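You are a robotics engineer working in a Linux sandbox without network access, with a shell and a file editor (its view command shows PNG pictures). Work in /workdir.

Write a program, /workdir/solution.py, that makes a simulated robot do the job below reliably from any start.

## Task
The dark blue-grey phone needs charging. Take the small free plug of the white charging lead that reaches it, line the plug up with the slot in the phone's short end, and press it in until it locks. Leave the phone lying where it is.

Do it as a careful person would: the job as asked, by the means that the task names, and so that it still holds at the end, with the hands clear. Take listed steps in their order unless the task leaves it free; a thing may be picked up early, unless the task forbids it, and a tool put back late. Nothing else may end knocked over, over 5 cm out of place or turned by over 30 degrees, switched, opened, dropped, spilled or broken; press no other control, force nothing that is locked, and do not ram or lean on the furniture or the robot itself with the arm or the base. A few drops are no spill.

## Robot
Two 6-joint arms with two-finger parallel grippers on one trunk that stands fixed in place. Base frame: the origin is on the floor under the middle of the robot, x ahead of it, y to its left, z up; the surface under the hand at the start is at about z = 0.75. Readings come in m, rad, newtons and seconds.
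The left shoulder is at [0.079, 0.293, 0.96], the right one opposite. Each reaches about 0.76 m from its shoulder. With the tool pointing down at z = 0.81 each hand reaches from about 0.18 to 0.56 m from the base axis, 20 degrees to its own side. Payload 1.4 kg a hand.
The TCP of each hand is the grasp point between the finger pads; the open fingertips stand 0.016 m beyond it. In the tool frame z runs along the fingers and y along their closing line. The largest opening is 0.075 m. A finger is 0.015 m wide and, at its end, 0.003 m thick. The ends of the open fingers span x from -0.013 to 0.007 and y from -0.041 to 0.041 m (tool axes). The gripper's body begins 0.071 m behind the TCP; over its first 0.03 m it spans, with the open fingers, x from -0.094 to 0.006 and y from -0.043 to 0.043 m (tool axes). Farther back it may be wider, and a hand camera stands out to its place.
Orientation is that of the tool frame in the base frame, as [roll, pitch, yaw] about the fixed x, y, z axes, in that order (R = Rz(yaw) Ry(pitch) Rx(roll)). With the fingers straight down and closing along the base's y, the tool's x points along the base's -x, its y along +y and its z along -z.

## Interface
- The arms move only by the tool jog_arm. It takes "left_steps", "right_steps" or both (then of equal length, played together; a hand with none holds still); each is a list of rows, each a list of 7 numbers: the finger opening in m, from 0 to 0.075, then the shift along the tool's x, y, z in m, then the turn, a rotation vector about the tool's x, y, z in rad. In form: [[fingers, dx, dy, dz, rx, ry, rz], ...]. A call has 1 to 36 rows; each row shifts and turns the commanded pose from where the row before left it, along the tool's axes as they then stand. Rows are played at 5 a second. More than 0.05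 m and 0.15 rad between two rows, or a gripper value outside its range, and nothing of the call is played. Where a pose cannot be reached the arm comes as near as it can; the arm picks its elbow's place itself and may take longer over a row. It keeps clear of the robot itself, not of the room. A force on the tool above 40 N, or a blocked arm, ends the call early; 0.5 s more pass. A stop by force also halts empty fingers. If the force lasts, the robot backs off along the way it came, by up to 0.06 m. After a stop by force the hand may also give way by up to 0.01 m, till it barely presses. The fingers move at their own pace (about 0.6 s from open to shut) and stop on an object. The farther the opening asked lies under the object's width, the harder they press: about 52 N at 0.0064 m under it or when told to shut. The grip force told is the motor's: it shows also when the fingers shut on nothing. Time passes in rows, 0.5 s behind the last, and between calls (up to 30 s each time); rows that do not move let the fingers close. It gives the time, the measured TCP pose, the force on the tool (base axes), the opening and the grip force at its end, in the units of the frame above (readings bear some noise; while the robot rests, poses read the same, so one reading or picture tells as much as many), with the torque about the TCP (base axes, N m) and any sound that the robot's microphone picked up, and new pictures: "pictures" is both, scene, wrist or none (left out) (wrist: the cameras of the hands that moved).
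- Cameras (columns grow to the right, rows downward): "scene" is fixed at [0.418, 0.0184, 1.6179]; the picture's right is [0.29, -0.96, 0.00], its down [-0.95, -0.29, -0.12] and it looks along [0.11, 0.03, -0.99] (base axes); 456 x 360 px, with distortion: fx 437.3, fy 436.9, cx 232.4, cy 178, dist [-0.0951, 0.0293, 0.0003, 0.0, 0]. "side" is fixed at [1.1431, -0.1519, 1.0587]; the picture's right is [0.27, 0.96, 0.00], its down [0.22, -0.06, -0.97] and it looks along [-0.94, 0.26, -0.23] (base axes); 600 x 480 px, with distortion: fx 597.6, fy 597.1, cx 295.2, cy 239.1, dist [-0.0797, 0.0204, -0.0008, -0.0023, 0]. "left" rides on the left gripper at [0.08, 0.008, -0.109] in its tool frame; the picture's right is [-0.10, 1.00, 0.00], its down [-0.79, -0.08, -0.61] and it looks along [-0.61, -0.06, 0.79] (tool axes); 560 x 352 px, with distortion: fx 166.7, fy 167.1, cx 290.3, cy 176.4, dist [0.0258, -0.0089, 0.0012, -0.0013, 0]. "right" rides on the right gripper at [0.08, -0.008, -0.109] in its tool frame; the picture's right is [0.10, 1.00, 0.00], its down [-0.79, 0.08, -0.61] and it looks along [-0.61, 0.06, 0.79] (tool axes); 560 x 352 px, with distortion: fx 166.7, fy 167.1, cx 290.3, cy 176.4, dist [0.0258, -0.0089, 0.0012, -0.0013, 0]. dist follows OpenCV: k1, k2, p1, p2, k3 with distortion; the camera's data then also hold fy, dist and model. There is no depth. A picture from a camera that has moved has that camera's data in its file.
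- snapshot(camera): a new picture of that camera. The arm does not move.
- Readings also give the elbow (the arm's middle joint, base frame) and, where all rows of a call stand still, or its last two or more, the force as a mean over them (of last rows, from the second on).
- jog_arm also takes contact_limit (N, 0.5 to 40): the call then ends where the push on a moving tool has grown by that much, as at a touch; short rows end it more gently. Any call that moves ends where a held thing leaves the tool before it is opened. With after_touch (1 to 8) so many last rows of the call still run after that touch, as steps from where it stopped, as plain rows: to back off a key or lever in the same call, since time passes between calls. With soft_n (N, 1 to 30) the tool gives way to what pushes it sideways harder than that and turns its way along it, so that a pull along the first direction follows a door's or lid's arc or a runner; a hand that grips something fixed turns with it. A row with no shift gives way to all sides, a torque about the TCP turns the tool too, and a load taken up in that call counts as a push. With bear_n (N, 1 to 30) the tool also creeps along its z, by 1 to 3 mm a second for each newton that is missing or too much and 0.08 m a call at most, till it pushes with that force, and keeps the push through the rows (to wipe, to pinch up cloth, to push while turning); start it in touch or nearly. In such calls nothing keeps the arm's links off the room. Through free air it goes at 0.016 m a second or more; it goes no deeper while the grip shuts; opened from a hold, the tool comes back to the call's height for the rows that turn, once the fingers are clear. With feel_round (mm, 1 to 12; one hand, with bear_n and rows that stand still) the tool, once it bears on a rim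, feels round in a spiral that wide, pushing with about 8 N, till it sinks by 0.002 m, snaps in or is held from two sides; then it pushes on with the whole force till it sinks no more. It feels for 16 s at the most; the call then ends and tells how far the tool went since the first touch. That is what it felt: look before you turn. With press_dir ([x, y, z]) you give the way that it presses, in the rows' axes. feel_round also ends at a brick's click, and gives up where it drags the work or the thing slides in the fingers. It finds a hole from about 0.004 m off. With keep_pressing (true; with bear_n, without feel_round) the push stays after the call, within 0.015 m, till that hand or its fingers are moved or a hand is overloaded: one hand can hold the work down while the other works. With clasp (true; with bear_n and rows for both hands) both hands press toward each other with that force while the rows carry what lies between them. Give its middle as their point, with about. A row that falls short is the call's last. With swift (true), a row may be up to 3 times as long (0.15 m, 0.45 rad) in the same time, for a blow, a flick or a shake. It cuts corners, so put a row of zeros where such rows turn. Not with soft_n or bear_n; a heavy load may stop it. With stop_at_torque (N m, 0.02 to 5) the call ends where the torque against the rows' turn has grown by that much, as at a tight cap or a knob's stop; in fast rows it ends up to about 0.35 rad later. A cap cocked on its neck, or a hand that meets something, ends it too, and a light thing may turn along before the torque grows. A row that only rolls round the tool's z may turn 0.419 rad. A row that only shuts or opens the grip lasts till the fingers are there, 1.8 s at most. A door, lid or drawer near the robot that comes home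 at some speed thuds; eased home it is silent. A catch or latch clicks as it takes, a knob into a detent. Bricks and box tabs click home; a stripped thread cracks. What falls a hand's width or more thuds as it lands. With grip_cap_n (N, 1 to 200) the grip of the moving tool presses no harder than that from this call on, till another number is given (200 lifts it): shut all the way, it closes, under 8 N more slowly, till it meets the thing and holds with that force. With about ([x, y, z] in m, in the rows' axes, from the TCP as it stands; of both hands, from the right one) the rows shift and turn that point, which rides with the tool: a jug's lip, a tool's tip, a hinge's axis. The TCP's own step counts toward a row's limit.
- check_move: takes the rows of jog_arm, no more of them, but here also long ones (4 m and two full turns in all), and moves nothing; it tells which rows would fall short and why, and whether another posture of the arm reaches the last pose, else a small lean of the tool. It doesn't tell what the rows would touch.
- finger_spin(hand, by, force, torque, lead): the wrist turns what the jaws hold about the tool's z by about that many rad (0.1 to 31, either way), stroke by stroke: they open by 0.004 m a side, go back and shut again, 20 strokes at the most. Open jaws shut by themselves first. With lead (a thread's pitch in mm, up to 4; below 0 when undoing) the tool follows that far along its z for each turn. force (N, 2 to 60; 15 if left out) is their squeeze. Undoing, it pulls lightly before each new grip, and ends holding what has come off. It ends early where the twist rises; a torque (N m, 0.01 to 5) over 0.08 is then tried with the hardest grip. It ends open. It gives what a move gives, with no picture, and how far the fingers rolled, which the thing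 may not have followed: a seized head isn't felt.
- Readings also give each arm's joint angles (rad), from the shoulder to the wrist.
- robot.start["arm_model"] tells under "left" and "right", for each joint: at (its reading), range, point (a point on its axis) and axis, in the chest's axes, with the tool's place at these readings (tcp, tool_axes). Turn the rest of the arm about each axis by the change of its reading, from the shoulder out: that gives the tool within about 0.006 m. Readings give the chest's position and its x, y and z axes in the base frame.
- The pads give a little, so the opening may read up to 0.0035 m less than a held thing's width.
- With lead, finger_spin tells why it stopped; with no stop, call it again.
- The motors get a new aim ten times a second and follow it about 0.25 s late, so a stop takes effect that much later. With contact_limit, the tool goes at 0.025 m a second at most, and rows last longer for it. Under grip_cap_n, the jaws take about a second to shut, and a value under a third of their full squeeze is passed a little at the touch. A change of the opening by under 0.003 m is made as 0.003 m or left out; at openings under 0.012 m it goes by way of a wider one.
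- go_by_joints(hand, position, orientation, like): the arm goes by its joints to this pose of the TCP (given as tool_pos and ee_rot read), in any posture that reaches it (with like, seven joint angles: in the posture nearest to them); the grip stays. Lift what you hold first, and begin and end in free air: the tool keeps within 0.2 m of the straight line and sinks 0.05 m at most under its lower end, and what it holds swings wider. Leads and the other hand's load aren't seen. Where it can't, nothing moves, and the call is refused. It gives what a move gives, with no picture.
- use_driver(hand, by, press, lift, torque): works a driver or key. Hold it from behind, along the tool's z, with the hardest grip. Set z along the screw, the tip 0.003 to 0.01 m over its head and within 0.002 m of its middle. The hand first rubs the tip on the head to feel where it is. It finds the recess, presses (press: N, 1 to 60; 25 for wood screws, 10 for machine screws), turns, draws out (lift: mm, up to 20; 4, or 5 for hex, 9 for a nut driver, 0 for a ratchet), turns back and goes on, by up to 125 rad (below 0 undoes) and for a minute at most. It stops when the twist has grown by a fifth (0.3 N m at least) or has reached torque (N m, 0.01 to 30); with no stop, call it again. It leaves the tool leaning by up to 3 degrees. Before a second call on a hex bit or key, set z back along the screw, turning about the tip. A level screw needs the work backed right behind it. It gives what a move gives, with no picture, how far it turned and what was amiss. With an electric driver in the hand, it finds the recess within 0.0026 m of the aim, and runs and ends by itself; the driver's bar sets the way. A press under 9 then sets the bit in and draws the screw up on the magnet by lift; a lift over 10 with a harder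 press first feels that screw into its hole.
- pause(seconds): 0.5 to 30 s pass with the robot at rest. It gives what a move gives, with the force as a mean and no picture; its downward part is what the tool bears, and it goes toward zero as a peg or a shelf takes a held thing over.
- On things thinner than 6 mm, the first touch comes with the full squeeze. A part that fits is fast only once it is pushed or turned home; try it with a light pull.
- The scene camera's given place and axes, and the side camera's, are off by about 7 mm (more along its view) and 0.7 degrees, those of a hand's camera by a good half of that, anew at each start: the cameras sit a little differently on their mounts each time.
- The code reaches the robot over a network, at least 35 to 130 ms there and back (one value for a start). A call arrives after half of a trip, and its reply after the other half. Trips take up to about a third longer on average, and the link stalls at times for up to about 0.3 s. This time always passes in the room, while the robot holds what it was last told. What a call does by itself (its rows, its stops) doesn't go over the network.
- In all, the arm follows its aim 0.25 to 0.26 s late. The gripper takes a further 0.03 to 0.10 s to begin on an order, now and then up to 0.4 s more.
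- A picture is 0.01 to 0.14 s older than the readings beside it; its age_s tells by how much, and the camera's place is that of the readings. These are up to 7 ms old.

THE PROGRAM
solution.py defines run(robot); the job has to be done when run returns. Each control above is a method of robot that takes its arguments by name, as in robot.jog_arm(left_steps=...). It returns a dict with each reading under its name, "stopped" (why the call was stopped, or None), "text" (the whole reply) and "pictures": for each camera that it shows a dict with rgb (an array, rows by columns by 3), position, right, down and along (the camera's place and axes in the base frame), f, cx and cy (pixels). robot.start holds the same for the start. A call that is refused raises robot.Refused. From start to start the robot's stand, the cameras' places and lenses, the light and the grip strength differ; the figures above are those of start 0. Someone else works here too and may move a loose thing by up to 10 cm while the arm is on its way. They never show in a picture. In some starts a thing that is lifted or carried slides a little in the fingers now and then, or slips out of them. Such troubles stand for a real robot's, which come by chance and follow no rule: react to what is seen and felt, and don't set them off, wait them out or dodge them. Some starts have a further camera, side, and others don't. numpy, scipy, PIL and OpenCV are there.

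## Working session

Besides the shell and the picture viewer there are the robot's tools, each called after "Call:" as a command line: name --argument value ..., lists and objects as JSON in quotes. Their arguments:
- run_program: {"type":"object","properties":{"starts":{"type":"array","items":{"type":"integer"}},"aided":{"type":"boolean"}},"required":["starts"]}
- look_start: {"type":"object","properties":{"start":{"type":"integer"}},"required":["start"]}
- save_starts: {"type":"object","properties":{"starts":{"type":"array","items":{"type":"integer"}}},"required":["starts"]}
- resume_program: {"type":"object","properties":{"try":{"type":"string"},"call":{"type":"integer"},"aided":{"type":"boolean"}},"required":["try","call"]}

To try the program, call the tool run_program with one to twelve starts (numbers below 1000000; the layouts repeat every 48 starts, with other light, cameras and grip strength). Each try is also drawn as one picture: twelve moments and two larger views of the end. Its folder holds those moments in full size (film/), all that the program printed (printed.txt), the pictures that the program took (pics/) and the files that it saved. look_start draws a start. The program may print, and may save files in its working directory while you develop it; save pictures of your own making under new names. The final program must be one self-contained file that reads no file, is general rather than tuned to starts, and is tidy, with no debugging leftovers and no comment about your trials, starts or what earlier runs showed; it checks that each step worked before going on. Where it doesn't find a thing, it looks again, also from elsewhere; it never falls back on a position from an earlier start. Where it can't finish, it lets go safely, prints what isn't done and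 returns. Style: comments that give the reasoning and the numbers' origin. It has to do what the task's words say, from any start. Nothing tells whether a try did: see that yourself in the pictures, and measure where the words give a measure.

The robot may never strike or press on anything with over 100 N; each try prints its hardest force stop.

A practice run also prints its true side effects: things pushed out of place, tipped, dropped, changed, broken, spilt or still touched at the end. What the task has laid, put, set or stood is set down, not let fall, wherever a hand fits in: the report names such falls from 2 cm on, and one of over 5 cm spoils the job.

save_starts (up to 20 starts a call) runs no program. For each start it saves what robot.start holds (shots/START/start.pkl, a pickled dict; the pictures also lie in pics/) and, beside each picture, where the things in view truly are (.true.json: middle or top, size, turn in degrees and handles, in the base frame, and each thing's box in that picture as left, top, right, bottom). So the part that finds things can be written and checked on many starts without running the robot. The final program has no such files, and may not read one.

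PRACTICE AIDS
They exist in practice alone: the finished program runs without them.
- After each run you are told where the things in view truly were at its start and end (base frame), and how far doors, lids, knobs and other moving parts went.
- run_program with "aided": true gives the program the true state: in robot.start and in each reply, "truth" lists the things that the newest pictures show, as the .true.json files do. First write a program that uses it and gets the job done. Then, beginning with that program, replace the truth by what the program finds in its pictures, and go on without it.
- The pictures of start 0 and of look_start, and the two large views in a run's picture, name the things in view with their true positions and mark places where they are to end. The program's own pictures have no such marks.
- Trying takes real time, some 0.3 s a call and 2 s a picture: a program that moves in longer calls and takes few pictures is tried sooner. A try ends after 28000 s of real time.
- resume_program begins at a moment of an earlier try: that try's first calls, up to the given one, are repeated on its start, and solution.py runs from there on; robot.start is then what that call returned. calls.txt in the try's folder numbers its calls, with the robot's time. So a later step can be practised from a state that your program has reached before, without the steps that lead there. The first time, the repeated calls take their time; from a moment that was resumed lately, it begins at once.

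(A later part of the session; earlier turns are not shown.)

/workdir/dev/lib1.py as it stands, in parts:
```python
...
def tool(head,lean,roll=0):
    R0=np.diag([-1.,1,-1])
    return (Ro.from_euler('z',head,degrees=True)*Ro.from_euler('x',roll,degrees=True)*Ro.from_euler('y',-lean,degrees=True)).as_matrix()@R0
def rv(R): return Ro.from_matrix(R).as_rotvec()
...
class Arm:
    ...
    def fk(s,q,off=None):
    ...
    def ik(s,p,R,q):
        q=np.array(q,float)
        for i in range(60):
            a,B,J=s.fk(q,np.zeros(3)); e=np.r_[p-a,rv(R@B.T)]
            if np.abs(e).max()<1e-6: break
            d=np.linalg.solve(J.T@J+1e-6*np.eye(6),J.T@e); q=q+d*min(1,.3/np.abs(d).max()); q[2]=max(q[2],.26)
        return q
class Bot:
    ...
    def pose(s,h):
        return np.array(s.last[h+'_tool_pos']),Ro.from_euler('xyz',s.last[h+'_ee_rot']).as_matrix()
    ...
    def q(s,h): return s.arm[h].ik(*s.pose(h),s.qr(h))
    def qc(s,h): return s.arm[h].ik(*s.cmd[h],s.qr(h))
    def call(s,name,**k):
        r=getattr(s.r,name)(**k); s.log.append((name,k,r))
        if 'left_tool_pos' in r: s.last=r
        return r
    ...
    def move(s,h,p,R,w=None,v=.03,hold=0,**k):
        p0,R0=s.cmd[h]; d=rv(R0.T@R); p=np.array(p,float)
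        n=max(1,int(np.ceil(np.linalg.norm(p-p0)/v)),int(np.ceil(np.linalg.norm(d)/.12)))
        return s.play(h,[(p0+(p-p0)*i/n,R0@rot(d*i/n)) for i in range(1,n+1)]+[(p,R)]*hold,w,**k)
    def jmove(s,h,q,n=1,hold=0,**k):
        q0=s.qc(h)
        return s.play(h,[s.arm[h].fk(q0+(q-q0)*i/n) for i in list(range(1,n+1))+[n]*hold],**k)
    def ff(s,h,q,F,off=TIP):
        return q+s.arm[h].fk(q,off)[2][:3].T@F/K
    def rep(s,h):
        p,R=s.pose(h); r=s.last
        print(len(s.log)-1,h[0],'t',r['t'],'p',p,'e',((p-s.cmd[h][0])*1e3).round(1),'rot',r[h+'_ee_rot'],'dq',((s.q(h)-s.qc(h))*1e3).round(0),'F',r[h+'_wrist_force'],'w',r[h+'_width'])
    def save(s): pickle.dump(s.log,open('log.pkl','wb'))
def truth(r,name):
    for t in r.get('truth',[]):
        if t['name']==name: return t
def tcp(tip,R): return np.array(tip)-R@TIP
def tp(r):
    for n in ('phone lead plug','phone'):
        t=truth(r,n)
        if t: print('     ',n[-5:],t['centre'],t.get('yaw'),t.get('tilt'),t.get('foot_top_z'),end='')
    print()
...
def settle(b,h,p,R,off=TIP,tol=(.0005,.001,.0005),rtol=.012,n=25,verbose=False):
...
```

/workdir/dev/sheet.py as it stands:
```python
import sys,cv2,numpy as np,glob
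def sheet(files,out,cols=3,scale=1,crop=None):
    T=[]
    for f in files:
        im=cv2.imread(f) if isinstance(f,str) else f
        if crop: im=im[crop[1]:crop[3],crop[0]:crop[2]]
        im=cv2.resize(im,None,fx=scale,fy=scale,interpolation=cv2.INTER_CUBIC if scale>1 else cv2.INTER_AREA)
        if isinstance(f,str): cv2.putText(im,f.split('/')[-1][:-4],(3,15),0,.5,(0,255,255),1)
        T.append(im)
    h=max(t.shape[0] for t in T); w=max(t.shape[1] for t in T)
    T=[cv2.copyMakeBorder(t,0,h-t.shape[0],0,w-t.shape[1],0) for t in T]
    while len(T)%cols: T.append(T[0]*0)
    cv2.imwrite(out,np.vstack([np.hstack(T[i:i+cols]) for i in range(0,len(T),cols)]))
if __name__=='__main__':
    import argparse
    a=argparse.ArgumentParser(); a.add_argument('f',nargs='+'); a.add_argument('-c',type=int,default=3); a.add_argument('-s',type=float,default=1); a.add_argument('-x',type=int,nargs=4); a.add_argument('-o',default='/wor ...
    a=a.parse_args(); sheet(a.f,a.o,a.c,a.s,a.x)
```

```bash
cd /workdir; ls runs/013_start9/pics runs/014_start9 runs/014_start9/pics; cat runs/014_start9/printed.txt | cut -c1-260; cat runs/012_start9/printed.txt | cut -c1-220 | tail -70
```

```text
runs/013_start9/pics:
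000_left.json
000_left.png
000_right.json
000_right.png
000_scene.json
000_scene.png
000_side.json
000_side.png
003_right.json
003_right.png
007_right.json
007_right.png
010_right.json
010_right.png
013_right.json
013_right.png
017_right.json
017_right.png
020_right.json
020_right.png
025_left.json
025_left.png
030_left.json
030_left.png
033_left.json
033_left.png
041_left.json
041_left.png
045_left.json
045_left.png

runs/014_start9:
calls.txt
film
film.png
log.pkl
pics
printed.txt
solution.py

runs/014_start9/pics:
054_right.json
054_right.png
084_right.json
084_right.png
085_right.json
085_right.png
087_right.json
087_right.png
089_side.json
089_side.png
1 l t 84.2 p [0.5301 0.069  0.8274] e [0.7 4.  3.2] rot [3.129, 0.729, 1.662] dq [ -5. -18.  20. -12.   9.   5.] F [-6.9, 2.1, 0.5] w 0.0119
2 l t 86.2 p [0.5332 0.0657 0.7741] e [ 3.8  0.7 11.9] rot [3.124, 0.733, 1.655] dq [ -2. -23.  -5.  13.   7.   6.] F [0.2, 0.3, 4.8] w 0.0119
3 l t 88.8 p [0.5305 0.0661 0.7708] e [ 59.8 -15.1  69. ] rot [3.133, 0.724, 1.659] dq [ -27. -107.  -54.  -72.  -48.   -5.] F [-1.8, 4.8, 17.5] w 0.0116
  settled 14 [-0.4  0.1  0.1  2.2  0.4  2.1]
  settled 7 [ 0.1  0.2 -0.2  3.2 -2.9  1.5]
       plug [0.531, -0.079, 0.754] 0.0 90 [0.751, 0.757]      phone [0.53, 0.012, 0.754] -180.0 90 [0.75, 0.759]
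25 r t 106.3 p [ 0.5293 -0.0762  0.7725] e [ 2.  -1.1  3.7] rot [3.138, 0.66, -1.592] dq [-2. -6. -5.  5.  4.  3.] F [3.1, -0.1, 1.1] w 0.0107
26 r t 124.9 p [ 0.5285 -0.0653  0.7753] e [1.2 9.8 6.5] rot [3.08, 0.469, -1.719] dq [  71.   81. -231.  196.  189.  153.] F [-12.6, -14.5, 0.8] w 0.0107
   TXT the right tool went since the first touch: [0.0001, 0.0032, 0.0024]
26 l t 124.9 p [0.5302 0.0655 0.7709] e [ 59.5 -15.7  69.1] rot [3.136, 0.728, 1.659] dq [ -27. -106.  -56.  -71.  -53.   -6.] F [-1.0, 4.9, 17.9] w 0.0116
       plug [0.53, -0.077, 0.757] -6.0 79 [0.751, 0.764]      phone [0.53, 0.012, 0.754] -180.0 90 [0.75, 0.759]
27 r t 141.7 p [ 0.5286 -0.0608  0.7746] e [ 1.3 14.3  5.8] rot [3.126, 0.438, -1.728] dq [  96.   56. -181.  135.  248.  198.] F [4.2, -10.6, 8.7] w 0.0107
   TXT the right tool went since the first touch: [0.0002, 0.0029, 0.0005]
27 l t 141.7 p [0.5307 0.0673 0.7709] e [ 60.  -13.9  69.1] rot [3.138, 0.725, 1.665] dq [ -30. -106.  -56.  -68.  -51.   -5.] F [-0.5, 4.8, 18.1] w 0.0116
       plug [0.531, -0.075, 0.758] -8.0 77 [0.751, 0.765]      phone [0.53, 0.014, 0.754] -179.0 90 [0.75, 0.759]
       plug [0.531, -0.075, 0.758] -8.0 77 [0.751, 0.765]      phone [0.53, 0.014, 0.754] -179.0 90 [0.75, 0.759]
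1 l t 84.2 p [0.5301 0.069  0.8274] e [0.7 4.  3.2] rot [3.129, 0.729, 1.662] dq [ -5. -18.  20. -12.   9.   5.] F [-6.9, 2.1, 0.5] w 0.0119
2 l t 86.2 p [0.5332 0.0657 0.7741] e [ 3.8  0.7 11.9] rot [3.124, 0.733, 1.655] dq [ -2. -23.  -5.  13.   7.   6.] F [0.2, 0.3, 4.8] w 0.0119
3 l t 88.8 p [0.5305 0.0661 0.7708] e [ 59.8 -15.1  69. ] rot [3.133, 0.724, 1.659] dq [ -27. -107.  -54.  -72.  -48.   -5.] F [-1.8, 4.8, 17.5] w 0.0116
  settled 4 [ 0.2 -0.2  0.3  5.2 -2.9 -0.5]
  settled 4 [-0.3 -0.1  0.4 -1.7  6.8  0. ]
       plug [0.532, -0.079, 0.754] 0.0 90 [0.751, 0.757]      phone [0.53, 0.012, 0.754] -180.0 90 [0.75, 0.759]
13 r t 96.8 p [ 0.5292 -0.0745  0.7726] e [ 3.4 -6.4  2. ] rot [-3.133, 0.668, -1.592] dq [-9. -7.  1.  2. 15.  2.] F [-0.1, -2.5, 1.7] w 0.0107
(0, 1, 0)       plug [0.531, -0.078, 0.754] -1.0 90 [0.751, 0.757]      phone [0.53, 0.012, 0.754] -180.0 90 [0.75, 0.759]
14 r t 98.0 p [ 0.5288 -0.0738  0.7728] e [  3.3 -12.8   0.1] rot [-3.133, 0.668, -1.592] dq [-16.  -9.   7.   9.  31.   1.] F [-2.0, -3.1, 1.4] w 0.0107
(0, 2, 0)       plug [0.531, -0.078, 0.754] -1.0 90 [0.751, 0.757]      phone [0.53, 0.012, 0.754] -180.0 90 [0.75, 0.759]
15 r t 99.3 p [ 0.5288 -0.0731  0.7726] e [  3.6 -18.5  -2.3] rot [3.14, 0.667, -1.599] dq [-22.  -1.  -6.  31.  45.   1.] F [-6.8, -4.9, 1.2] w 0.0107
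(0, 3, 0)       plug [0.531, -0.077, 0.754] -1.0 90 [0.751, 0.757]      phone [0.53, 0.012, 0.754] -180.0 90 [0.75, 0.759]
16 r t 100.5 p [ 0.5292 -0.0732  0.7728] e [ -4.  -19.2  -5.2] rot [3.141, 0.667, -1.599] dq [-21.   1.  -1.  54.  37.   4.] F [-5.1, -4.9, 0.7] w 0.0107
(1, 3, 0)       plug [0.531, -0.077, 0.754] -1.0 90 [0.751, 0.757]      phone [0.53, 0.012, 0.754] -180.0 90 [0.75, 0.759]
17 r t 101.7 p [ 0.53   -0.0732  0.7732] e [-11.1 -19.   -8. ] rot [-3.14, 0.667, -1.597] dq [-18.   5.  -2.  79.  30.   7.] F [0.6, -3.7, 0.9] w 0.0107
(2, 3, 0)       plug [0.531, -0.077, 0.754] -1.0 90 [0.751, 0.757]      phone [0.53, 0.012, 0.754] -180.0 90 [0.75, 0.759]
18 r t 103.0 p [ 0.5332 -0.0734  0.7733] e [-15.8 -18.9 -11.4] rot [-3.122, 0.665, -1.586] dq [-16.   8.   1.  92.  29.   8.] F [-4.5, -3.7, 0.6] w 0.0107
(3, 3, 0)       plug [0.535, -0.077, 0.754] -1.0 90 [0.751, 0.757]      phone [0.53, 0.012, 0.754] -180.0 90 [0.75, 0.759]
19 r t 104.2 p [ 0.5332 -0.0734  0.7734] e [-10.5 -21.1 -12.9] rot [-3.122, 0.665, -1.588] dq [-18.  11.   2.  72.  45.   7.] F [1.0, -2.7, -0.1] w 0.0107
(2, 3, 1)       plug [0.535, -0.077, 0.754] -1.0 90 [0.751, 0.757]      phone [0.53, 0.012, 0.754] -180.0 90 [0.75, 0.759]
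20 r t 105.4 p [ 0.5332 -0.0735  0.7729] e [ -5.3 -16.9  -3.3] rot [-3.121, 0.665, -1.586] dq [-18.  -1.  -5.  61.  29.   5.] F [0.8, -2.2, 2.3] w 0.0107
(2, 3, -1)       plug [0.535, -0.077, 0.754] -1.0 90 [0.751, 0.757]      phone [0.53, 0.012, 0.754] -180.0 90 [0.75, 0.759]
21 r t 106.6 p [ 0.5331 -0.073   0.7735] e [ -5.2 -23.  -14.5] rot [-3.119, 0.667, -1.585] dq [-21.  13.   5.  48.  59.   3.] F [-2.1, -3.3, -0.6] w 0.0107
(1, 3, 2)       plug [0.535, -0.077, 0.754] -1.0 90 [0.751, 0.757]      phone [0.53, 0.012, 0.754] -180.0 90 [0.75, 0.759]
22 r t 107.8 p [ 0.5326 -0.0731  0.7724] e [  4.8 -14.8   4.3] rot [-3.124, 0.663, -1.588] dq [-21.  -9. -12.  35.  31.   2.] F [-5.1, -3.8, 1.5] w 0.0107
(1, 3, -2)       plug [0.535, -0.077, 0.754] -1.0 90 [0.751, 0.757]      phone [0.53, 0.012, 0.754] -180.0 90 [0.75, 0.759]
23 r t 109.1 p [ 0.5323 -0.0726  0.7729] e [ 15.1 -18.8   0.7] rot [-3.126, 0.665, -1.59] dq [-26.  -2. -13.  -1.  59.  -3.] F [6.0, -2.5, 1.5] w 0.0107
(-1, 3, 0)       plug [0.535, -0.077, 0.754] -1.0 90 [0.751, 0.757]      phone [0.53, 0.012, 0.754] -180.0 90 [0.75, 0.759]
24 r t 110.3 p [ 0.5307 -0.0725  0.7729] e [ 21.5 -19.2   3.3] rot [-3.128, 0.663, -1.59] dq [-28.  -9.  -9. -25.  68.  -8.] F [-0.4, -4.6, 0.8] w 0.0107
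(-2, 3, 0)       plug [0.534, -0.077, 0.754] -1.0 90 [0.751, 0.757]      phone [0.53, 0.012, 0.754] -180.0 90 [0.75, 0.759]
25 r t 111.5 p [ 0.5312 -0.0723  0.773 ] e [  6.4 -24.8  -4.2] rot [-3.126, 0.665, -1.592] dq [-29.  -4.   3.  23.  68.   3.] F [-0.9, -5.4, 0.9] w 0.0107
(0, 4, 0)       plug [0.534, -0.077, 0.754] -1.0 90 [0.751, 0.757]      phone [0.53, 0.012, 0.754] -180.0 90 [0.75, 0.759]
26 r t 112.7 p [ 0.5311 -0.0718  0.7733] e [  7.3 -35.8  -8.6] rot [-3.126, 0.667, -1.59] dq [-40.  -3.   6.  40.  96.   1.] F [-2.5, -7.6, 0.6] w 0.0107
(0, 6, 0)       plug [0.534, -0.077, 0.754] -1.0 90 [0.751, 0.757]      phone [0.53, 0.012, 0.754] -180.0 90 [0.75, 0.759]
27 r t 114.0 p [ 0.5309 -0.0707  0.7736] e [  8.5 -46.4 -13.2] rot [-3.126, 0.669, -1.591] dq [-51.  -3.  11.  52. 126.   4.] F [3.7, -7.9, 1.3] w 0.0107
(0, 8, 0)       plug [0.534, -0.077, 0.754] -1.0 90 [0.751, 0.757]      phone [0.53, 0.012, 0.754] -180.0 90 [0.75, 0.759]
28 r t 115.2 p [ 0.5308 -0.0696  0.7738] e [ 10.2 -57.5 -18.2] rot [-3.124, 0.67, -1.586] dq [-63.  -2.  14.  69. 156.  -1.] F [-3.0, -10.9, 1.7] w 0.0107
(0, 10, 0)       plug [0.534, -0.077, 0.754] -1.0 90 [0.751, 0.757]      phone [0.53, 0.012, 0.754] -180.0 90 [0.75, 0.759]
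29 r t 116.4 p [ 0.5307 -0.0683  0.7739] e [ 12.1 -68.3 -23.5] rot [-3.126, 0.672, -1.59] dq [-75.  -1.  19.  84. 185.   3.] F [-0.3, -12.3, 1.0] w 0.0107
(0, 12, 0)       plug [0.534, -0.077, 0.754] -1.0 90 [0.751, 0.757]      phone [0.53, 0.012, 0.754] -180.0 90 [0.75, 0.759]
30 r t 117.6 p [ 0.5304 -0.0673  0.7742] e [ 14.2 -79.4 -28.8] rot [-3.126, 0.674, -1.59] dq [-88.  -2.  26.  98. 214.   2.] F [-0.4, -14.8, 0.9] w 0.0107
(0, 14, 0)       plug [0.534, -0.077, 0.754] -1.0 90 [0.751, 0.757]      phone [0.53, 0.013, 0.754] -180.0 90 [0.75, 0.759]
31 r t 118.9 p [ 0.5308 -0.0654  0.775 ] e [ 17.4 -89.2 -33.8] rot [-3.128, 0.675, -1.588] dq [-99.   4.  18. 124. 243.  -0.] F [8.1, -14.5, 1.2] w 0.0107
(0, 16, 0)       plug [0.534, -0.076, 0.754] -1.0 90 [0.751, 0.757]      phone [0.53, 0.014, 0.754] -180.0 90 [0.75, 0.759]
32 r t 120.1 p [ 0.5302 -0.0566  0.7749] e [ 19.9 -92.8 -39.9] rot [-3.117, 0.68, -1.567] dq [-99.   9.  17. 134. 271.  -2.] F [-6.2, -17.7, -0.3] w 0.0107
(0, 18, 0)       plug [0.534, -0.067, 0.754] 0.0 90 [0.751, 0.757]      phone [0.529, 0.022, 0.754] -180.0 90 [0.75, 0.759]
       plug [0.534, -0.067, 0.754] 0.0 90 [0.751, 0.757]      phone [0.529, 0.022, 0.754] -180.0 90 [0.75, 0.759]
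```

View /workdir/start0/pics/000_scene.png

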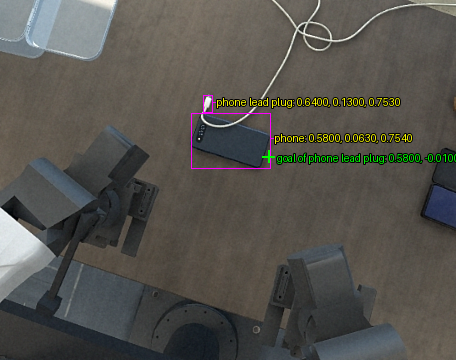

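View /workdir/start0/pics/000_side.png

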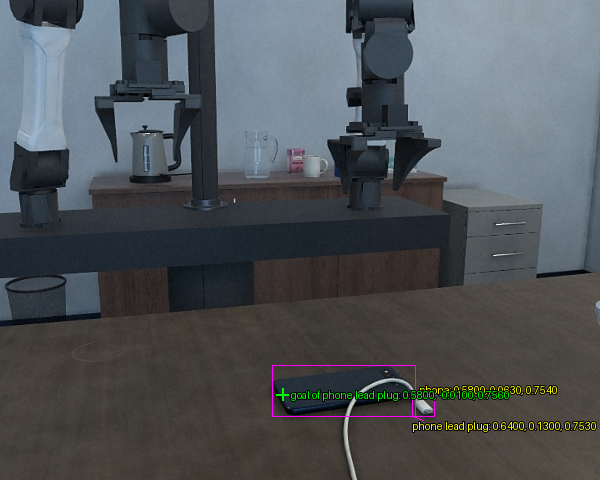

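```bash
cd /workdir; cat shots/9/pics/000_scene.true.json | head -80; python3 dev/sheet.py runs/013_start9/pics/0{03,07,10,13,17}_right.png runs/013_start9/pics/0{25,30,33,45}_left.png -c 3 -s 1
```

```text
{"time_s": 0.0, "things": [{"name": "phone lead plug", "centre": [0.59, 0.08, 0.753], "size": [0.012, 0.006, 0.033], "yaw": -90.0, "tilt": 90, "foot_top_z": [0.75, 0.756], "box": [156, 152, 163, 168]}, {"name": "phone", "centre": [0.53, 0.013, 0.754], "size": [0.072, 0.009, 0.146], "yaw": -180.0, "tilt": 90, "foot_top_z": [0.75, 0.759], "box": [161, 152, 240, 203]}, {"name": "ink pad", "centre": [0.534, -0.447, 0.757], "size": [0.11, 0.072, 0.014], "yaw": -94.0, "tilt": 0, "foot_top_z": [0.75, 0.764]}]}
```

View /workdir/view/a.png

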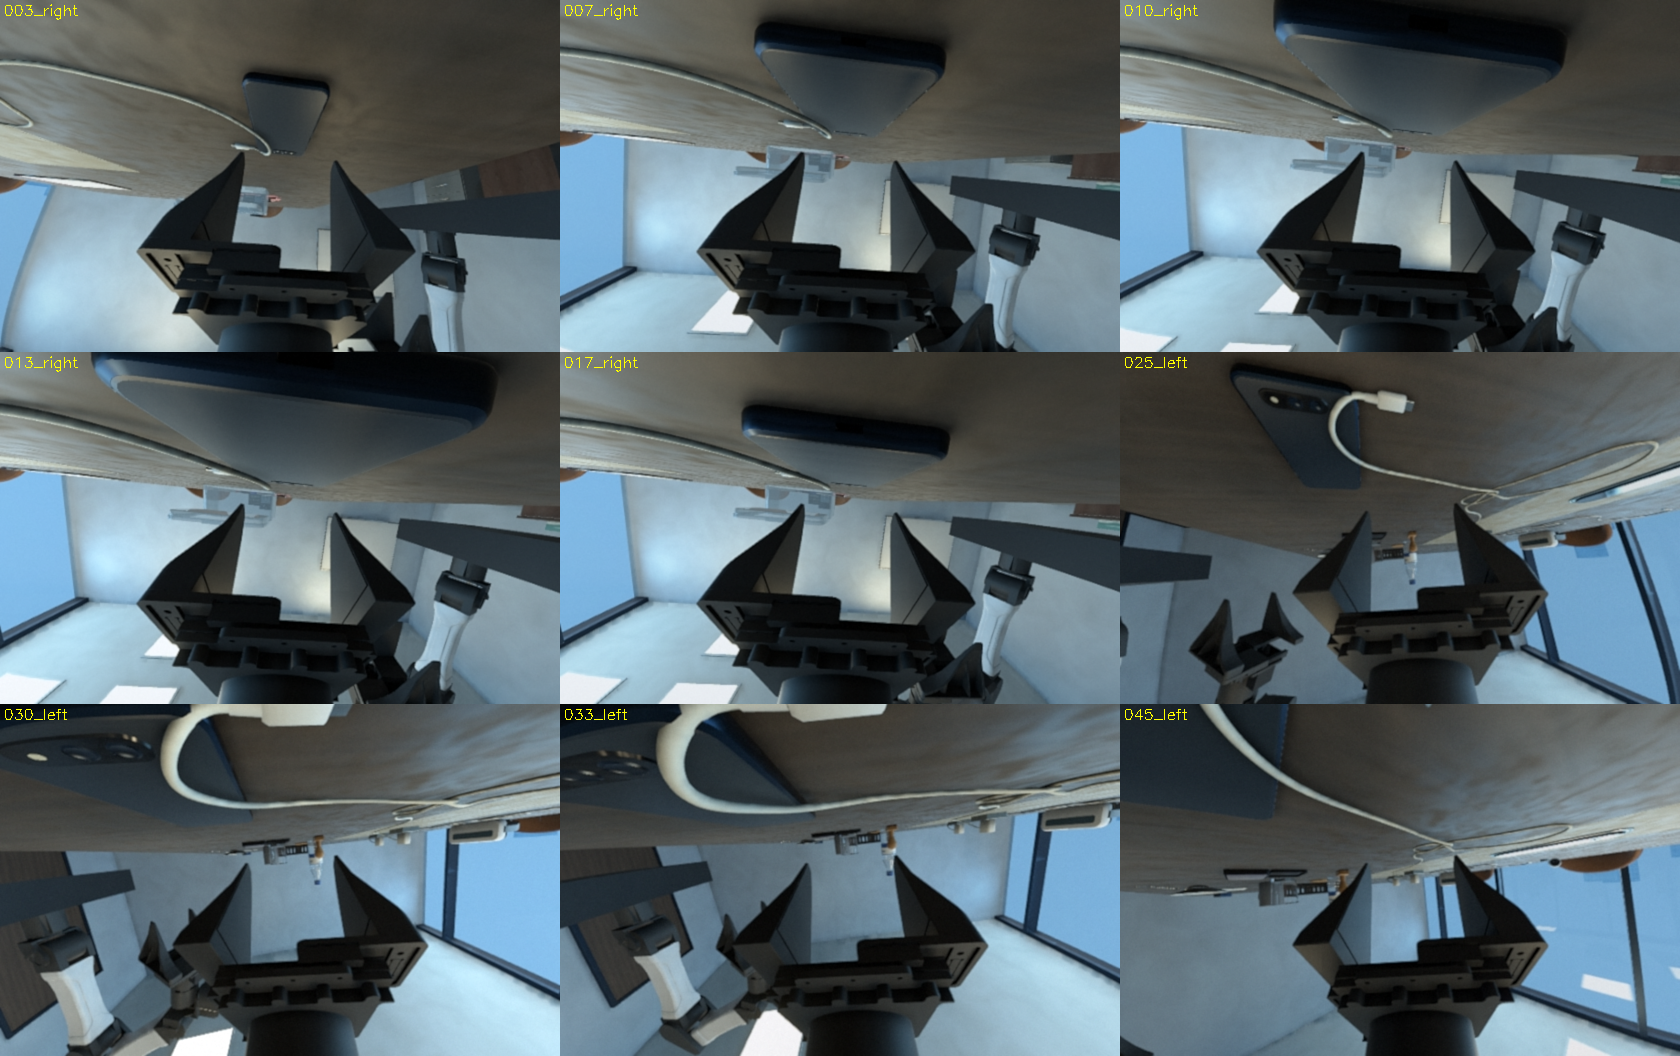

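```bash
cd /workdir; python3 - <<'E'
import cv2,numpy as np
ims=[]
for n,c in (('007',(180,10,400,90)),('010',(200,0,420,80)),('017',(180,40,400,120))):
    im=cv2.imread(f'runs/013_start9/pics/{n}_right.png')[c[1]:c[3],c[0]:c[2]]
    im=(255*np.clip(im/90.,0,1)**.6).astype(np.uint8)
    ims.append(cv2.resize(im,None,fx=5,fy=5,interpolation=cv2.INTER_CUBIC))
cv2.imwrite('view/a.png',np.vstack(ims))
E
```

```text
(no output)
```

View /workdir/view/a.png

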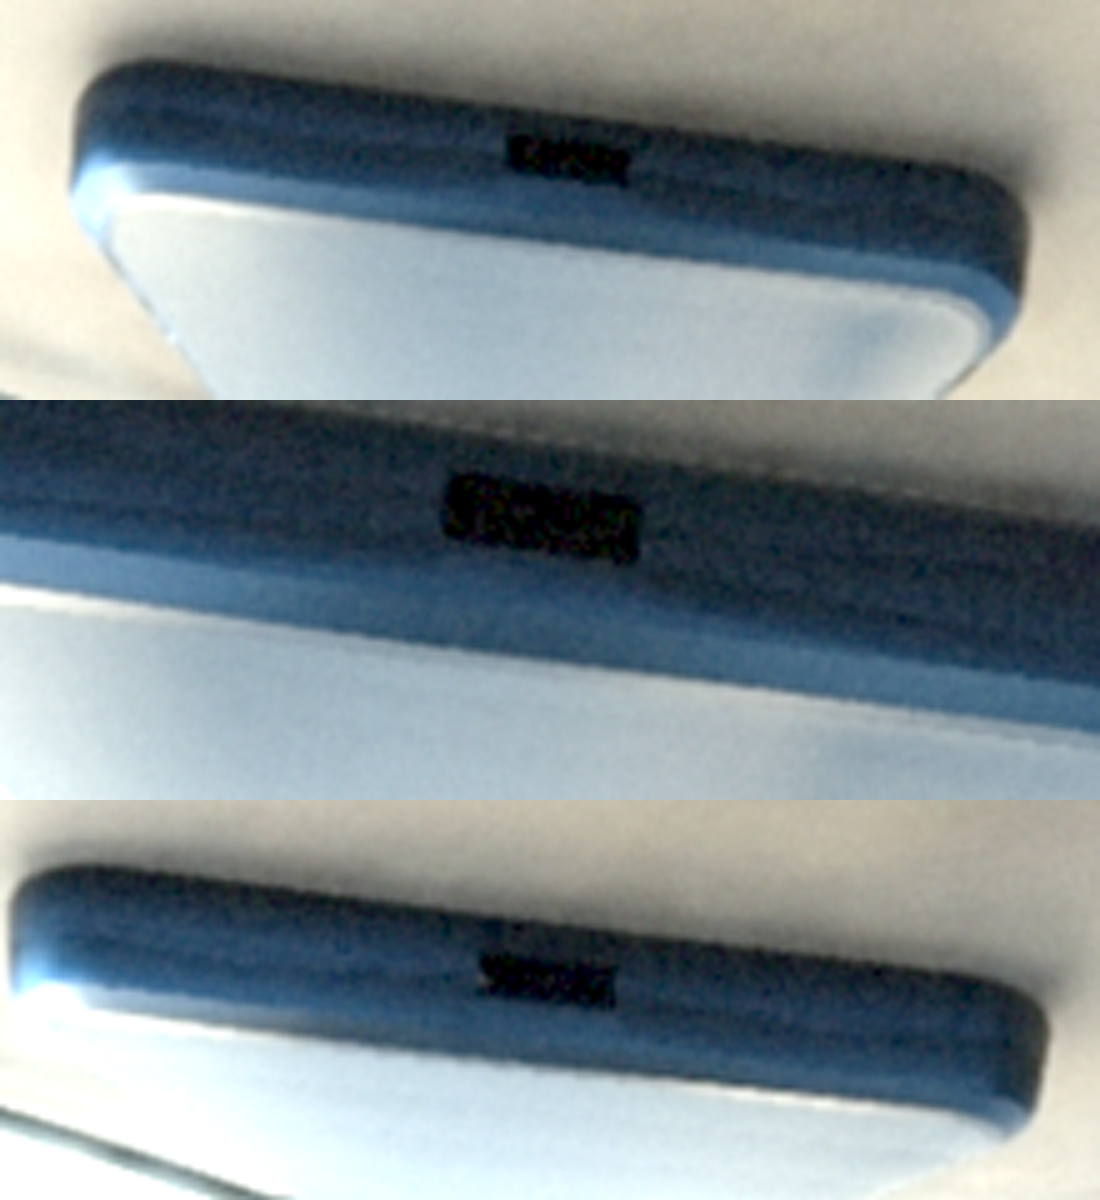

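```bash
cd /workdir; cat > dev/e11.py <<'E'
def run(robot):
    ph=np.array([.53,.013,.754])
    R=tool(90,40); g=np.array([ph[0],ph[1]-.073-.035,.755]); RL=tool(15,35)
    b=Bot(robot,{'right':(tcp(g,R),R),'left':(tcp([.45,.22,.88],RL),RL)})
    try:
        RL=tool(-85,42); h=np.array([ph[0],ph[1]+.045,.759])
        b.move('left',tcp(h+[0,0,.05],RL),RL,.012)
        b.move('left',tcp(h+[0,0,-.012],RL),RL,v=.01)
        ql=b.q('left')
        b.jmove('left',b.ff('left',ql,np.array([0,-3,-18.])),8,2)
        R=tool(89,38); A=b.arm['right']
        t0=np.array([.5285,-.0721,.7566])
        settle(b,'right',t0+[0,-.005,.002],R,tol=(.001,.002,.001))
        off=TIP+R.T@[0,.01,.003]
        for dz in (0,.6,-.6,1.2,-1.2):
          for dx in (0,-.6,.6,-1.2,1.2):
            t=t0+[dx/1e3,.001,dz/1e3]
            settle(b,'right',t,R,tol=(.0003,.001,.0003),n=12)
            qc0=b.qc('right'); q=b.q('right'); bias=qc0-q; p0,R0=b.pose('right')
            o=[]
            for F in (1.5,3,4):
                y=b.pose('right')[0][1]+.001
                qh=A.ik(np.array([p0[0],y,p0[2]]),R0,q)
                r=b.jmove('right',b.ff('right',qh,np.array([0,F,0.]),off)+bias,2,1,quiet=True)
                o.append(((A.fk(b.q('right'),TIP)[0]-t0)*1e3).round(1))
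            print('PECK',dx,dz,*o,end=''); tp(r)
            if o[-1][1]>6.: 
                print('IN?'); b.rep('right'); b.call('snapshot',camera='right'); b.call('snapshot',camera='side')
                for F in (5,6,8,10,12,14):
                    y=b.pose('right')[0][1]+.001
                    qh=A.ik(np.array([p0[0],y,p0[2]]),R0,q)
                    r=b.jmove('right',b.ff('right',qh,np.array([0,F,0.]),off)+bias,2,1); print(F,end=''); tp(r)
                b.call('snapshot',camera='right'); b.call('snapshot',camera='side')
                return
            b.jmove('right',b.ff('right',qc0,np.array([0,-.7,0.]),off),2,0,quiet=True)
    finally: b.save()
E
cat dev/lib1.py dev/e11.py > solution.py
```

```text
(no output)
```

Call:
resume_program --try "006_start9" --call 37 --aided true

```text
start 9: the program ran to its end; ended at 428 s after 369 calls; force stops 0; side effects: phone is still touched; phone lead plug is still touched; picture: runs/015_start9/film.png
truly, at the start (base frame, m): phone lead plug middle [0.59, 0.08, 0.753], turned -90.0 degrees; phone middle [0.53, 0.013, 0.754], turned -180.0 degrees; ink pad middle [0.534, -0.447, 0.757], turned -94.0 degrees
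truly, at the end (base frame, m): phone lead plug middle [0.532, -0.08, 0.754], turned 0.0 degrees; phone middle [0.529, 0.01, 0.754], turned -179.0 degrees; phone lead middle [0.818, -0.169, 0.755]; storage box lid middle [0.687, 0.366, 0.827], turned to 182.3 degrees (shut 0.0, open 182.0); ink pad lid middle [0.61, -0.453, 0.753], turned to 179.5 degrees (shut 0.0, open 180.0); rubber stamp middle [0.75, -0.43, 0.789], turned -82.0 degrees
truly, parts that move: storage box lid turns from 0 (shut) to 182 (open) degrees: 182.3 at the start, 182.3 to 182.3 on the way, 182.3 at the end; ink pad lid turns from 0 (shut) to 180 (open) degrees: 179.5 at the start, 179.5 to 179.5 on the way, 179.5 at the end
      plug [0.529, -0.079, 0.754] 0.0 91 [0.751, 0.757]      phone [0.529, 0.011, 0.754] -180.0 90 [0.75, 0.759]
  settled 11 [-3.5 -0.2 -0.3  0.4 16.2  2.4]
PECK 1.2 -0.6 [ 4.2  2.5 -0.1] [4.1 3.3 0.1] [4.1 3.8 0.3]       plug [0.535, -0.079, 0.754] 0.0 91 [0.75, 0.757]      phone [0.529, 0.011, 0.754] -180.0 90 [0.75, 0.759]
  settled 11 [0.1 0.4 0.6 0.3 4.4 1.2]
PECK 0 1.2 [-1.4  1.7  0.8] [-1.8  3.4  1. ] [-1.6  3.9  1.3]       plug [0.529, -0.079, 0.754] 0.0 90 [0.751, 0.757]      phone [0.529, 0.011, 0.754] -180.0 90 [0.75, 0.759]
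  settled 11 [ 0.4  0.   0.2  1.1 -6.8 -0.5]
PECK -0.6 1.2 [-1.4  1.9  0.8] [-1.7  2.9  1.1] [-1.7  3.5  1.1]       plug [0.529, -0.079, 0.754] 0.0 90 [0.751, 0.757]      phone [0.529, 0.01, 0.754] -180.0 90 [0.75, 0.759]
  settled 11 [ 0.9 -0.2  0.8  0.2 -1.3  0.8]
PECK 0.6 1.2 [-0.3  2.   0.8] [-0.3  2.7  1. ] [-0.4  3.2  1.2]       plug [0.53, -0.079, 0.754] 0.0 90 [0.751, 0.757]      phone [0.529, 0.01, 0.754] -180.0 90 [0.75, 0.759]
  settled 11 [ 0.5 -0.  -0.  -1.9 -6.7 -5.5]
PECK -1.2 1.2 [-2.3  2.2  1.3] [-2.1  2.9  1.3] [-2.3  3.6  2.1]       plug [0.528, -0.08, 0.755] 0.0 90 [0.752, 0.758]      phone [0.529, 0.01, 0.754] -180.0 90 [0.75, 0.759]
  settled 11 [ 0.2 -0.1  0.4 -1.7  3.6  1.6]
PECK 1.2 1.2 [0.8 1.9 0.8] [1.  2.8 1.3] [0.7 3.3 1.5]       plug [0.531, -0.08, 0.754] 0.0 90 [0.751, 0.757]      phone [0.529, 0.01, 0.754] -179.0 90 [0.75, 0.759]
  settled 11 [-1.5 -0.4 -1.2 -4.6 10.   0.5]
PECK 0 -1.2 [ 1.2  2.2 -0.3] [0.9 3.  0.2] [0.7 3.5 0.3]       plug [0.532, -0.08, 0.754] 0.0 91 [0.751, 0.757]      phone [0.529, 0.01, 0.754] -179.0 90 [0.75, 0.759]
  settled 11 [ 2.   1.1 -0.4  3.1 -6.1  4.1]
PECK -0.6 -1.2 [-1.5  1.8 -0.7] [-1.7  2.5 -0.3] [-1.8  3.  -0.1]       plug [0.529, -0.08, 0.754] 0.0 90 [0.75, 0.757]      phone [0.529, 0.01, 0.754] -179.0 90 [0.75, 0.759]
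  settled 11 [-1.6  0.6 -1.4  5.4 10.7  2.1]
PECK 0.6 -1.2 [2.9 2.  0.1] [2.8 2.8 0.3] [2.6 3.4 0.3]       plug [0.533, -0.08, 0.754] 0.0 91 [0.75, 0.757]      phone [0.529, 0.01, 0.754] -179.0 90 [0.75, 0.759]
  settled 11 [ 2.9  0.9 -1.1  7.1 -5.4  0.7]
PECK -1.2 -1.2 [-3.7  1.6 -0.6] [-3.7  2.4 -0.3] [-3.8  2.9 -0.2]       plug [0.527, -0.08, 0.754] 0.0 90 [0.751, 0.757]      phone [0.529, 0.01, 0.754] -179.0 90 [0.75, 0.759]
  settled 11 [-0.5 -0.1 -1.2 -1.7  5.2  2.8]
PECK 1.2 -1.2 [ 1.3  2.  -0.2] [1.3 2.9 0.1] [1.2 3.4 0.2]       plug [0.532, -0.08, 0.754] -1.0 90 [0.751, 0.757]      phone [0.529, 0.01, 0.754] -179.0 90 [0.75, 0.759]
```

```bash
cd /workdir; grep -v settled runs/015_start9/printed.txt | cut -c1-200
```

```text
1 l t 84.2 p [0.5301 0.069  0.8274] e [0.7 4.  3.2] rot [3.129, 0.729, 1.662] dq [ -5. -18.  20. -12.   9.   5.] F [-6.9, 2.1, 0.5] w 0.0119
2 l t 86.2 p [0.5337 0.0655 0.7742] e [ 4.3  0.5 12. ] rot [3.124, 0.733, 1.655] dq [ -2. -22.  -9.  15.   7.   6.] F [0.0, 0.2, 4.5] w 0.0119
3 l t 88.9 p [0.5308 0.0669 0.7703] e [ 60.  -25.2  71.8] rot [3.14, 0.721, 1.666] dq [ -17. -105.  -62.  -80.  -78.   -4.] F [-2.8, 3.7, 17.6] w 0.0116
PECK 0 0 [-0.3  3.6  0.4] [-0.5  5.1  0.3] [-0.8  5.8  0.6]       plug [0.53, -0.077, 0.754] 0.0 90 [0.751, 0.757]      phone [0.53, 0.013, 0.754] -180.0 90 [0.75, 0.759]
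PECK -0.6 0 [-0.2  3.6  0.4] [-0.3  5.3  0.6] [-0.6  5.8  0.6]       plug [0.53, -0.077, 0.754] 0.0 90 [0.751, 0.757]      phone [0.53, 0.013, 0.754] -180.0 90 [0.75, 0.759]
PECK 0.6 0 [0.5 3.  0.3] [0.2 4.6 0.3] [0.4 5.3 0.5]       plug [0.531, -0.077, 0.754] 0.0 90 [0.751, 0.757]      phone [0.53, 0.012, 0.754] -180.0 90 [0.75, 0.759]
PECK -1.2 0 [-0.8  3.   0.1] [-1.2  4.8  0.2] [-1.4  5.3  0.3]       plug [0.529, -0.078, 0.754] 0.0 90 [0.751, 0.757]      phone [0.53, 0.012, 0.754] -180.0 90 [0.75, 0.759]
PECK 1.2 0 [ 1.2  3.  -0.2] [1.2 4.3 0.4] [1.  5.1 0.6]       plug [0.532, -0.078, 0.754] 0.0 90 [0.751, 0.757]      phone [0.53, 0.012, 0.754] -180.0 90 [0.75, 0.759]
PECK 0 0.6 [0.8 3.3 4.3] [0.6 4.5 4.8] [0.3 4.9 4.6]       plug [0.531, -0.078, 0.758] 0.0 90 [0.755, 0.761]      phone [0.53, 0.012, 0.754] -180.0 90 [0.75, 0.759]
PECK -0.6 0.6 [-1.   3.3  0.9] [-1.2  4.2  1. ] [-1.4  4.7  1. ]       plug [0.529, -0.078, 0.754] 0.0 90 [0.751, 0.757]      phone [0.53, 0.012, 0.754] -180.0 90 [0.75, 0.759]
PECK 0.6 0.6 [0.  2.6 0.4] [0.2 4.  0.4] [0.1 4.4 0.6]       plug [0.531, -0.078, 0.754] 0.0 90 [0.751, 0.757]      phone [0.53, 0.012, 0.754] -180.0 90 [0.75, 0.759]
PECK -1.2 0.6 [-1.6  2.7  0.7] [-1.8  3.5  1.2] [-2.1  4.4  1. ]       plug [0.529, -0.078, 0.754] 0.0 90 [0.751, 0.757]      phone [0.53, 0.011, 0.754] -180.0 90 [0.75, 0.759]
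PECK 1.2 0.6 [0.8 2.6 0.7] [0.6 3.3 0.7] [0.6 4.5 0.9]       plug [0.531, -0.078, 0.754] 0.0 90 [0.751, 0.757]      phone [0.53, 0.011, 0.754] -180.0 90 [0.75, 0.759]
PECK 0 -0.6 [0.5 2.4 0.1] [-0.2  3.1  0.2] [-0.5  4.1  0.4]       plug [0.531, -0.079, 0.754] 0.0 90 [0.751, 0.757]      phone [0.53, 0.011, 0.754] -180.0 90 [0.75, 0.759]
PECK -0.6 -0.6 [0.1 2.2 0.3] [-0.   3.5  0.6] [-0.4  4.1  0.5]       plug [0.53, -0.079, 0.754] 0.0 90 [0.751, 0.757]      phone [0.529, 0.011, 0.754] -180.0 90 [0.75, 0.759]
PECK 0.6 -0.6 [ 0.2  2.5 -0.2] [-0.   3.2 -0.1] [-0.3  3.8  0. ]       plug [0.531, -0.079, 0.754] 0.0 90 [0.751, 0.757]      phone [0.529, 0.011, 0.754] -180.0 90 [0.75, 0.759]
PECK -1.2 -0.6 [-1.3  2.4  0.3] [-1.6  3.3  0.5] [-1.8  3.7  0.5]       plug [0.529, -0.079, 0.754] 0.0 91 [0.751, 0.757]      phone [0.529, 0.011, 0.754] -180.0 90 [0.75, 0.759]
PECK 1.2 -0.6 [ 4.2  2.5 -0.1] [4.1 3.3 0.1] [4.1 3.8 0.3]       plug [0.535, -0.079, 0.754] 0.0 91 [0.75, 0.757]      phone [0.529, 0.011, 0.754] -180.0 90 [0.75, 0.759]
PECK 0 1.2 [-1.4  1.7  0.8] [-1.8  3.4  1. ] [-1.6  3.9  1.3]       plug [0.529, -0.079, 0.754] 0.0 90 [0.751, 0.757]      phone [0.529, 0.011, 0.754] -180.0 90 [0.75, 0.759]
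PECK -0.6 1.2 [-1.4  1.9  0.8] [-1.7  2.9  1.1] [-1.7  3.5  1.1]       plug [0.529, -0.079, 0.754] 0.0 90 [0.751, 0.757]      phone [0.529, 0.01, 0.754] -180.0 90 [0.75, 0.759]
PECK 0.6 1.2 [-0.3  2.   0.8] [-0.3  2.7  1. ] [-0.4  3.2  1.2]       plug [0.53, -0.079, 0.754] 0.0 90 [0.751, 0.757]      phone [0.529, 0.01, 0.754] -180.0 90 [0.75, 0.759]
PECK -1.2 1.2 [-2.3  2.2  1.3] [-2.1  2.9  1.3] [-2.3  3.6  2.1]       plug [0.528, -0.08, 0.755] 0.0 90 [0.752, 0.758]      phone [0.529, 0.01, 0.754] -180.0 90 [0.75, 0.759]
PECK 1.2 1.2 [0.8 1.9 0.8] [1.  2.8 1.3] [0.7 3.3 1.5]       plug [0.531, -0.08, 0.754] 0.0 90 [0.751, 0.757]      phone [0.529, 0.01, 0.754] -179.0 90 [0.75, 0.759]
PECK 0 -1.2 [ 1.2  2.2 -0.3] [0.9 3.  0.2] [0.7 3.5 0.3]       plug [0.532, -0.08, 0.754] 0.0 91 [0.751, 0.757]      phone [0.529, 0.01, 0.754] -179.0 90 [0.75, 0.759]
PECK -0.6 -1.2 [-1.5  1.8 -0.7] [-1.7  2.5 -0.3] [-1.8  3.  -0.1]       plug [0.529, -0.08, 0.754] 0.0 90 [0.75, 0.757]      phone [0.529, 0.01, 0.754] -179.0 90 [0.75, 0.759]
PECK 0.6 -1.2 [2.9 2.  0.1] [2.8 2.8 0.3] [2.6 3.4 0.3]       plug [0.533, -0.08, 0.754] 0.0 91 [0.75, 0.757]      phone [0.529, 0.01, 0.754] -179.0 90 [0.75, 0.759]
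PECK -1.2 -1.2 [-3.7  1.6 -0.6] [-3.7  2.4 -0.3] [-3.8  2.9 -0.2]       plug [0.527, -0.08, 0.754] 0.0 90 [0.751, 0.757]      phone [0.529, 0.01, 0.754] -179.0 90 [0.75, 0.759]
PECK 1.2 -1.2 [ 1.3  2.  -0.2] [1.3 2.9 0.1] [1.2 3.4 0.2]       plug [0.532, -0.08, 0.754] -1.0 90 [0.751, 0.757]      phone [0.529, 0.01, 0.754] -179.0 90 [0.75, 0.759]
```

```bash
cd /workdir; cat >> dev/lib1.py <<'E'
def both(b,ql,qr,n=1,hold=0,**k):
    rows={}
    for h,q in (('left',ql),('right',qr)):
        q0=b.qc(h); p0,R0=b.cmd[h]; rr=[]
        for i in list(range(1,n+1))+[n]*hold:
            p,R=b.arm[h].fk(q0+(q-q0)*i/n)
            rr.append([float(x) for x in (b.w[h],*(R0.T@(p-p0)),*rv(R0.T@R))]); p0,R0=p,R
        b.cmd[h]=(p0,R0); rows[h+'_steps']=rr
    r=b.call('jog_arm',**rows,**k)
    if r['stopped']: print('   STOP',r['stopped'])
    for l in r['text'].split('\n'):
        if not l.startswith(('left_','right_','chest','t:','left joints','right joints','stop')): print('   TXT',l)
    return r
E
cat > dev/e12.py <<'E'
def run(robot):
    ph=np.array([.53,.013,.754])
    R=tool(90,40); g=np.array([ph[0],ph[1]-.073-.035,.755]); RL=tool(15,35)
    b=Bot(robot,{'right':(tcp(g,R),R),'left':(tcp([.45,.22,.88],RL),RL)})
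    try:
        RL=tool(-85,42); h=np.array([ph[0],ph[1]+.045,.759])
        b.move('left',tcp(h+[0,0,.05],RL),RL,.012)
        b.move('left',tcp(h+[0,0,-.012],RL),RL,v=.01)
        ql=b.q('left')
        b.jmove('left',b.ff('left',ql,np.array([0,0,-18.])),8,2)
        R=tool(89,38); A=b.arm['right']
        t0=np.array([.5283,-.0721,.7566])
        settle(b,'right',t0+[0,-.005,.002],R,tol=(.001,.002,.001))
        off=TIP+R.T@[0,.01,.003]
        for dz in (.6,1.3,2,2.7):
            t=t0+[0,.001,dz/1e3]
            settle(b,'right',t,R,tol=(.0003,.001,.0003),n=30)
            qc0=b.qc('right'); q=b.q('right'); bias=qc0-q; p0,R0=b.pose('right')
            for F in (1.5,3,5,8,11,14,17):
                y=b.pose('right')[0][1]+.001
                qh=A.ik(np.array([p0[0],y,p0[2]]),R0,q)
                r=both(b,b.ff('left',ql,np.array([0,-.55*F,-18.])),b.ff('right',qh,np.array([0,F,0.]),off)+bias,2,1)
                print(dz,F,((A.fk(b.q('right'),TIP)[0]-t0)*1e3).round(1),end=''); tp(r)
            b.call('snapshot',camera='right'); b.call('snapshot',camera='side')
            if truth(r,'phone')['centre'][1]-truth(r,'phone lead plug')['centre'][1]<.087: return
            both(b,b.ff('left',ql,np.array([0,0,-18.])),b.ff('right',qc0,np.array([0,-.7,0.]),off),6,0)
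    finally: b.save()
E
cat dev/lib1.py dev/e12.py > solution.py
```

```text
(no output)
```

Call:
resume_program --try "006_start9" --call 37 --aided true

```text
start 9: the program ran to its end; ended at 215 s after 144 calls; force stops 0; side effects: phone is still touched; phone lead plug is still touched; picture: runs/016_start9/film.png
truly, at the start (base frame, m): phone lead plug middle [0.59, 0.08, 0.753], turned -90.0 degrees; phone middle [0.53, 0.013, 0.754], turned -180.0 degrees; ink pad middle [0.534, -0.447, 0.757], turned -94.0 degrees
truly, at the end (base frame, m): phone lead plug middle [0.527, -0.077, 0.754], turned 0.0 degrees; phone middle [0.53, 0.016, 0.754], turned -180.0 degrees; phone lead middle [0.818, -0.168, 0.755]; storage box lid middle [0.687, 0.366, 0.827], turned to 182.3 degrees (shut 0.0, open 182.0); ink pad lid middle [0.61, -0.453, 0.753], turned to 179.5 degrees (shut 0.0, open 180.0); rubber stamp middle [0.75, -0.43, 0.789], turned -82.0 degrees
truly, parts that move: storage box lid turns from 0 (shut) to 182 (open) degrees: 182.3 at the start, 182.3 to 182.3 on the way, 182.3 at the end; ink pad lid turns from 0 (shut) to 180 (open) degrees: 179.5 at the start, 179.5 to 179.5 on the way, 179.5 at the end
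9]
1.3 8 [-0.7  8.8  5.8]       plug [0.53, -0.076, 0.759] 0.0 90 [0.755, 0.762]      phone [0.53, 0.014, 0.754] -180.0 90 [0.75, 0.759]
1.3 11 [-1.2 10.4  6.2]       plug [0.53, -0.076, 0.759] 0.0 90 [0.755, 0.762]      phone [0.53, 0.014, 0.754] -180.0 90 [0.75, 0.759]
1.3 14 [-1.1 12.3  6.6]       plug [0.53, -0.075, 0.759] 0.0 90 [0.755, 0.762]      phone [0.53, 0.014, 0.754] -180.0 90 [0.75, 0.759]
1.3 17 [-1.6 13.7  7. ]       plug [0.53, -0.075, 0.759] 0.0 90 [0.755, 0.762]      phone [0.53, 0.014, 0.754] -180.0 90 [0.75, 0.759]
  settled 29 [-0.2 -0.2 -1.1  0.2 -2.8 -2.5]
2 1.5 [3.1 5.9 4.1]       plug [0.533, -0.075, 0.758] 0.0 91 [0.755, 0.761]      phone [0.53, 0.015, 0.754] -180.0 90 [0.75, 0.759]
2 3 [2.8 7.1 4. ]       plug [0.533, -0.075, 0.758] 0.0 91 [0.754, 0.761]      phone [0.53, 0.015, 0.754] -180.0 90 [0.75, 0.759]
2 5 [2.5 7.9 4.2]       plug [0.533, -0.075, 0.758] 0.0 91 [0.754, 0.761]      phone [0.53, 0.015, 0.754] -180.0 90 [0.75, 0.759]
2 8 [1.9 9.5 4.8]       plug [0.533, -0.075, 0.758] 0.0 91 [0.754, 0.761]      phone [0.53, 0.015, 0.754] -180.0 90 [0.75, 0.759]
2 11 [ 1.9 11.4  5.4]       plug [0.533, -0.075, 0.758] -1.0 91 [0.754, 0.761]      phone [0.53, 0.015, 0.754] -180.0 90 [0.75, 0.759]
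2 14 [ 1.6 12.8  5.4]       plug [0.533, -0.075, 0.758] -1.0 91 [0.754, 0.761]      phone [0.53, 0.015, 0.754] -180.0 90 [0.75, 0.759]
2 17 [ 1.6 14.3  6.2]       plug [0.533, -0.075, 0.758] 0.0 91 [0.755, 0.761]      phone [0.53, 0.015, 0.754] -180.0 90 [0.75, 0.759]
  settled 9 [ 0.2 -0.6  0.3 -1.9 -6.7  0.5]
2.7 1.5 [-0.5  6.7  3.7]       plug [0.53, -0.074, 0.757] 0.0 91 [0.754, 0.761]      phone [0.53, 0.015, 0.754] -180.0 90 [0.75, 0.759]
2.7 3 [-0.7  7.7  4.1]       plug [0.53, -0.074, 0.758] 0.0 91 [0.754, 0.761]      phone [0.53, 0.015, 0.754] -180.0 90 [0.75, 0.759]
2.7 5 [-1.2  8.8  4.5]       plug [0.53, -0.074, 0.758] 0.0 91 [0.754, 0.761]      phone [0.53, 0.015, 0.754] -180.0 90 [0.75, 0.759]
2.7 8 [-1.3 10.   5. ]       plug [0.53, -0.074, 0.758] 0.0 90 [0.754, 0.761]      phone [0.53, 0.015, 0.754] -180.0 90 [0.75, 0.759]
2.7 11 [-1.5 11.6  5. ]       plug [0.53, -0.074, 0.758] 0.0 90 [0.754, 0.761]      phone [0.53, 0.015, 0.754] -180.0 90 [0.75, 0.759]
2.7 14 [-1.6 13.4  5.6]       plug [0.53, -0.074, 0.758] 0.0 90 [0.754, 0.761]      phone [0.53, 0.016, 0.754] -180.0 90 [0.75, 0.759]
2.7 17 [-1.8 14.9  6.1]       plug [0.53, -0.074, 0.758] 0.0 90 [0.754, 0.761]      phone [0.53, 0.016, 0.754] -180.0 90 [0.75, 0.759]
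```

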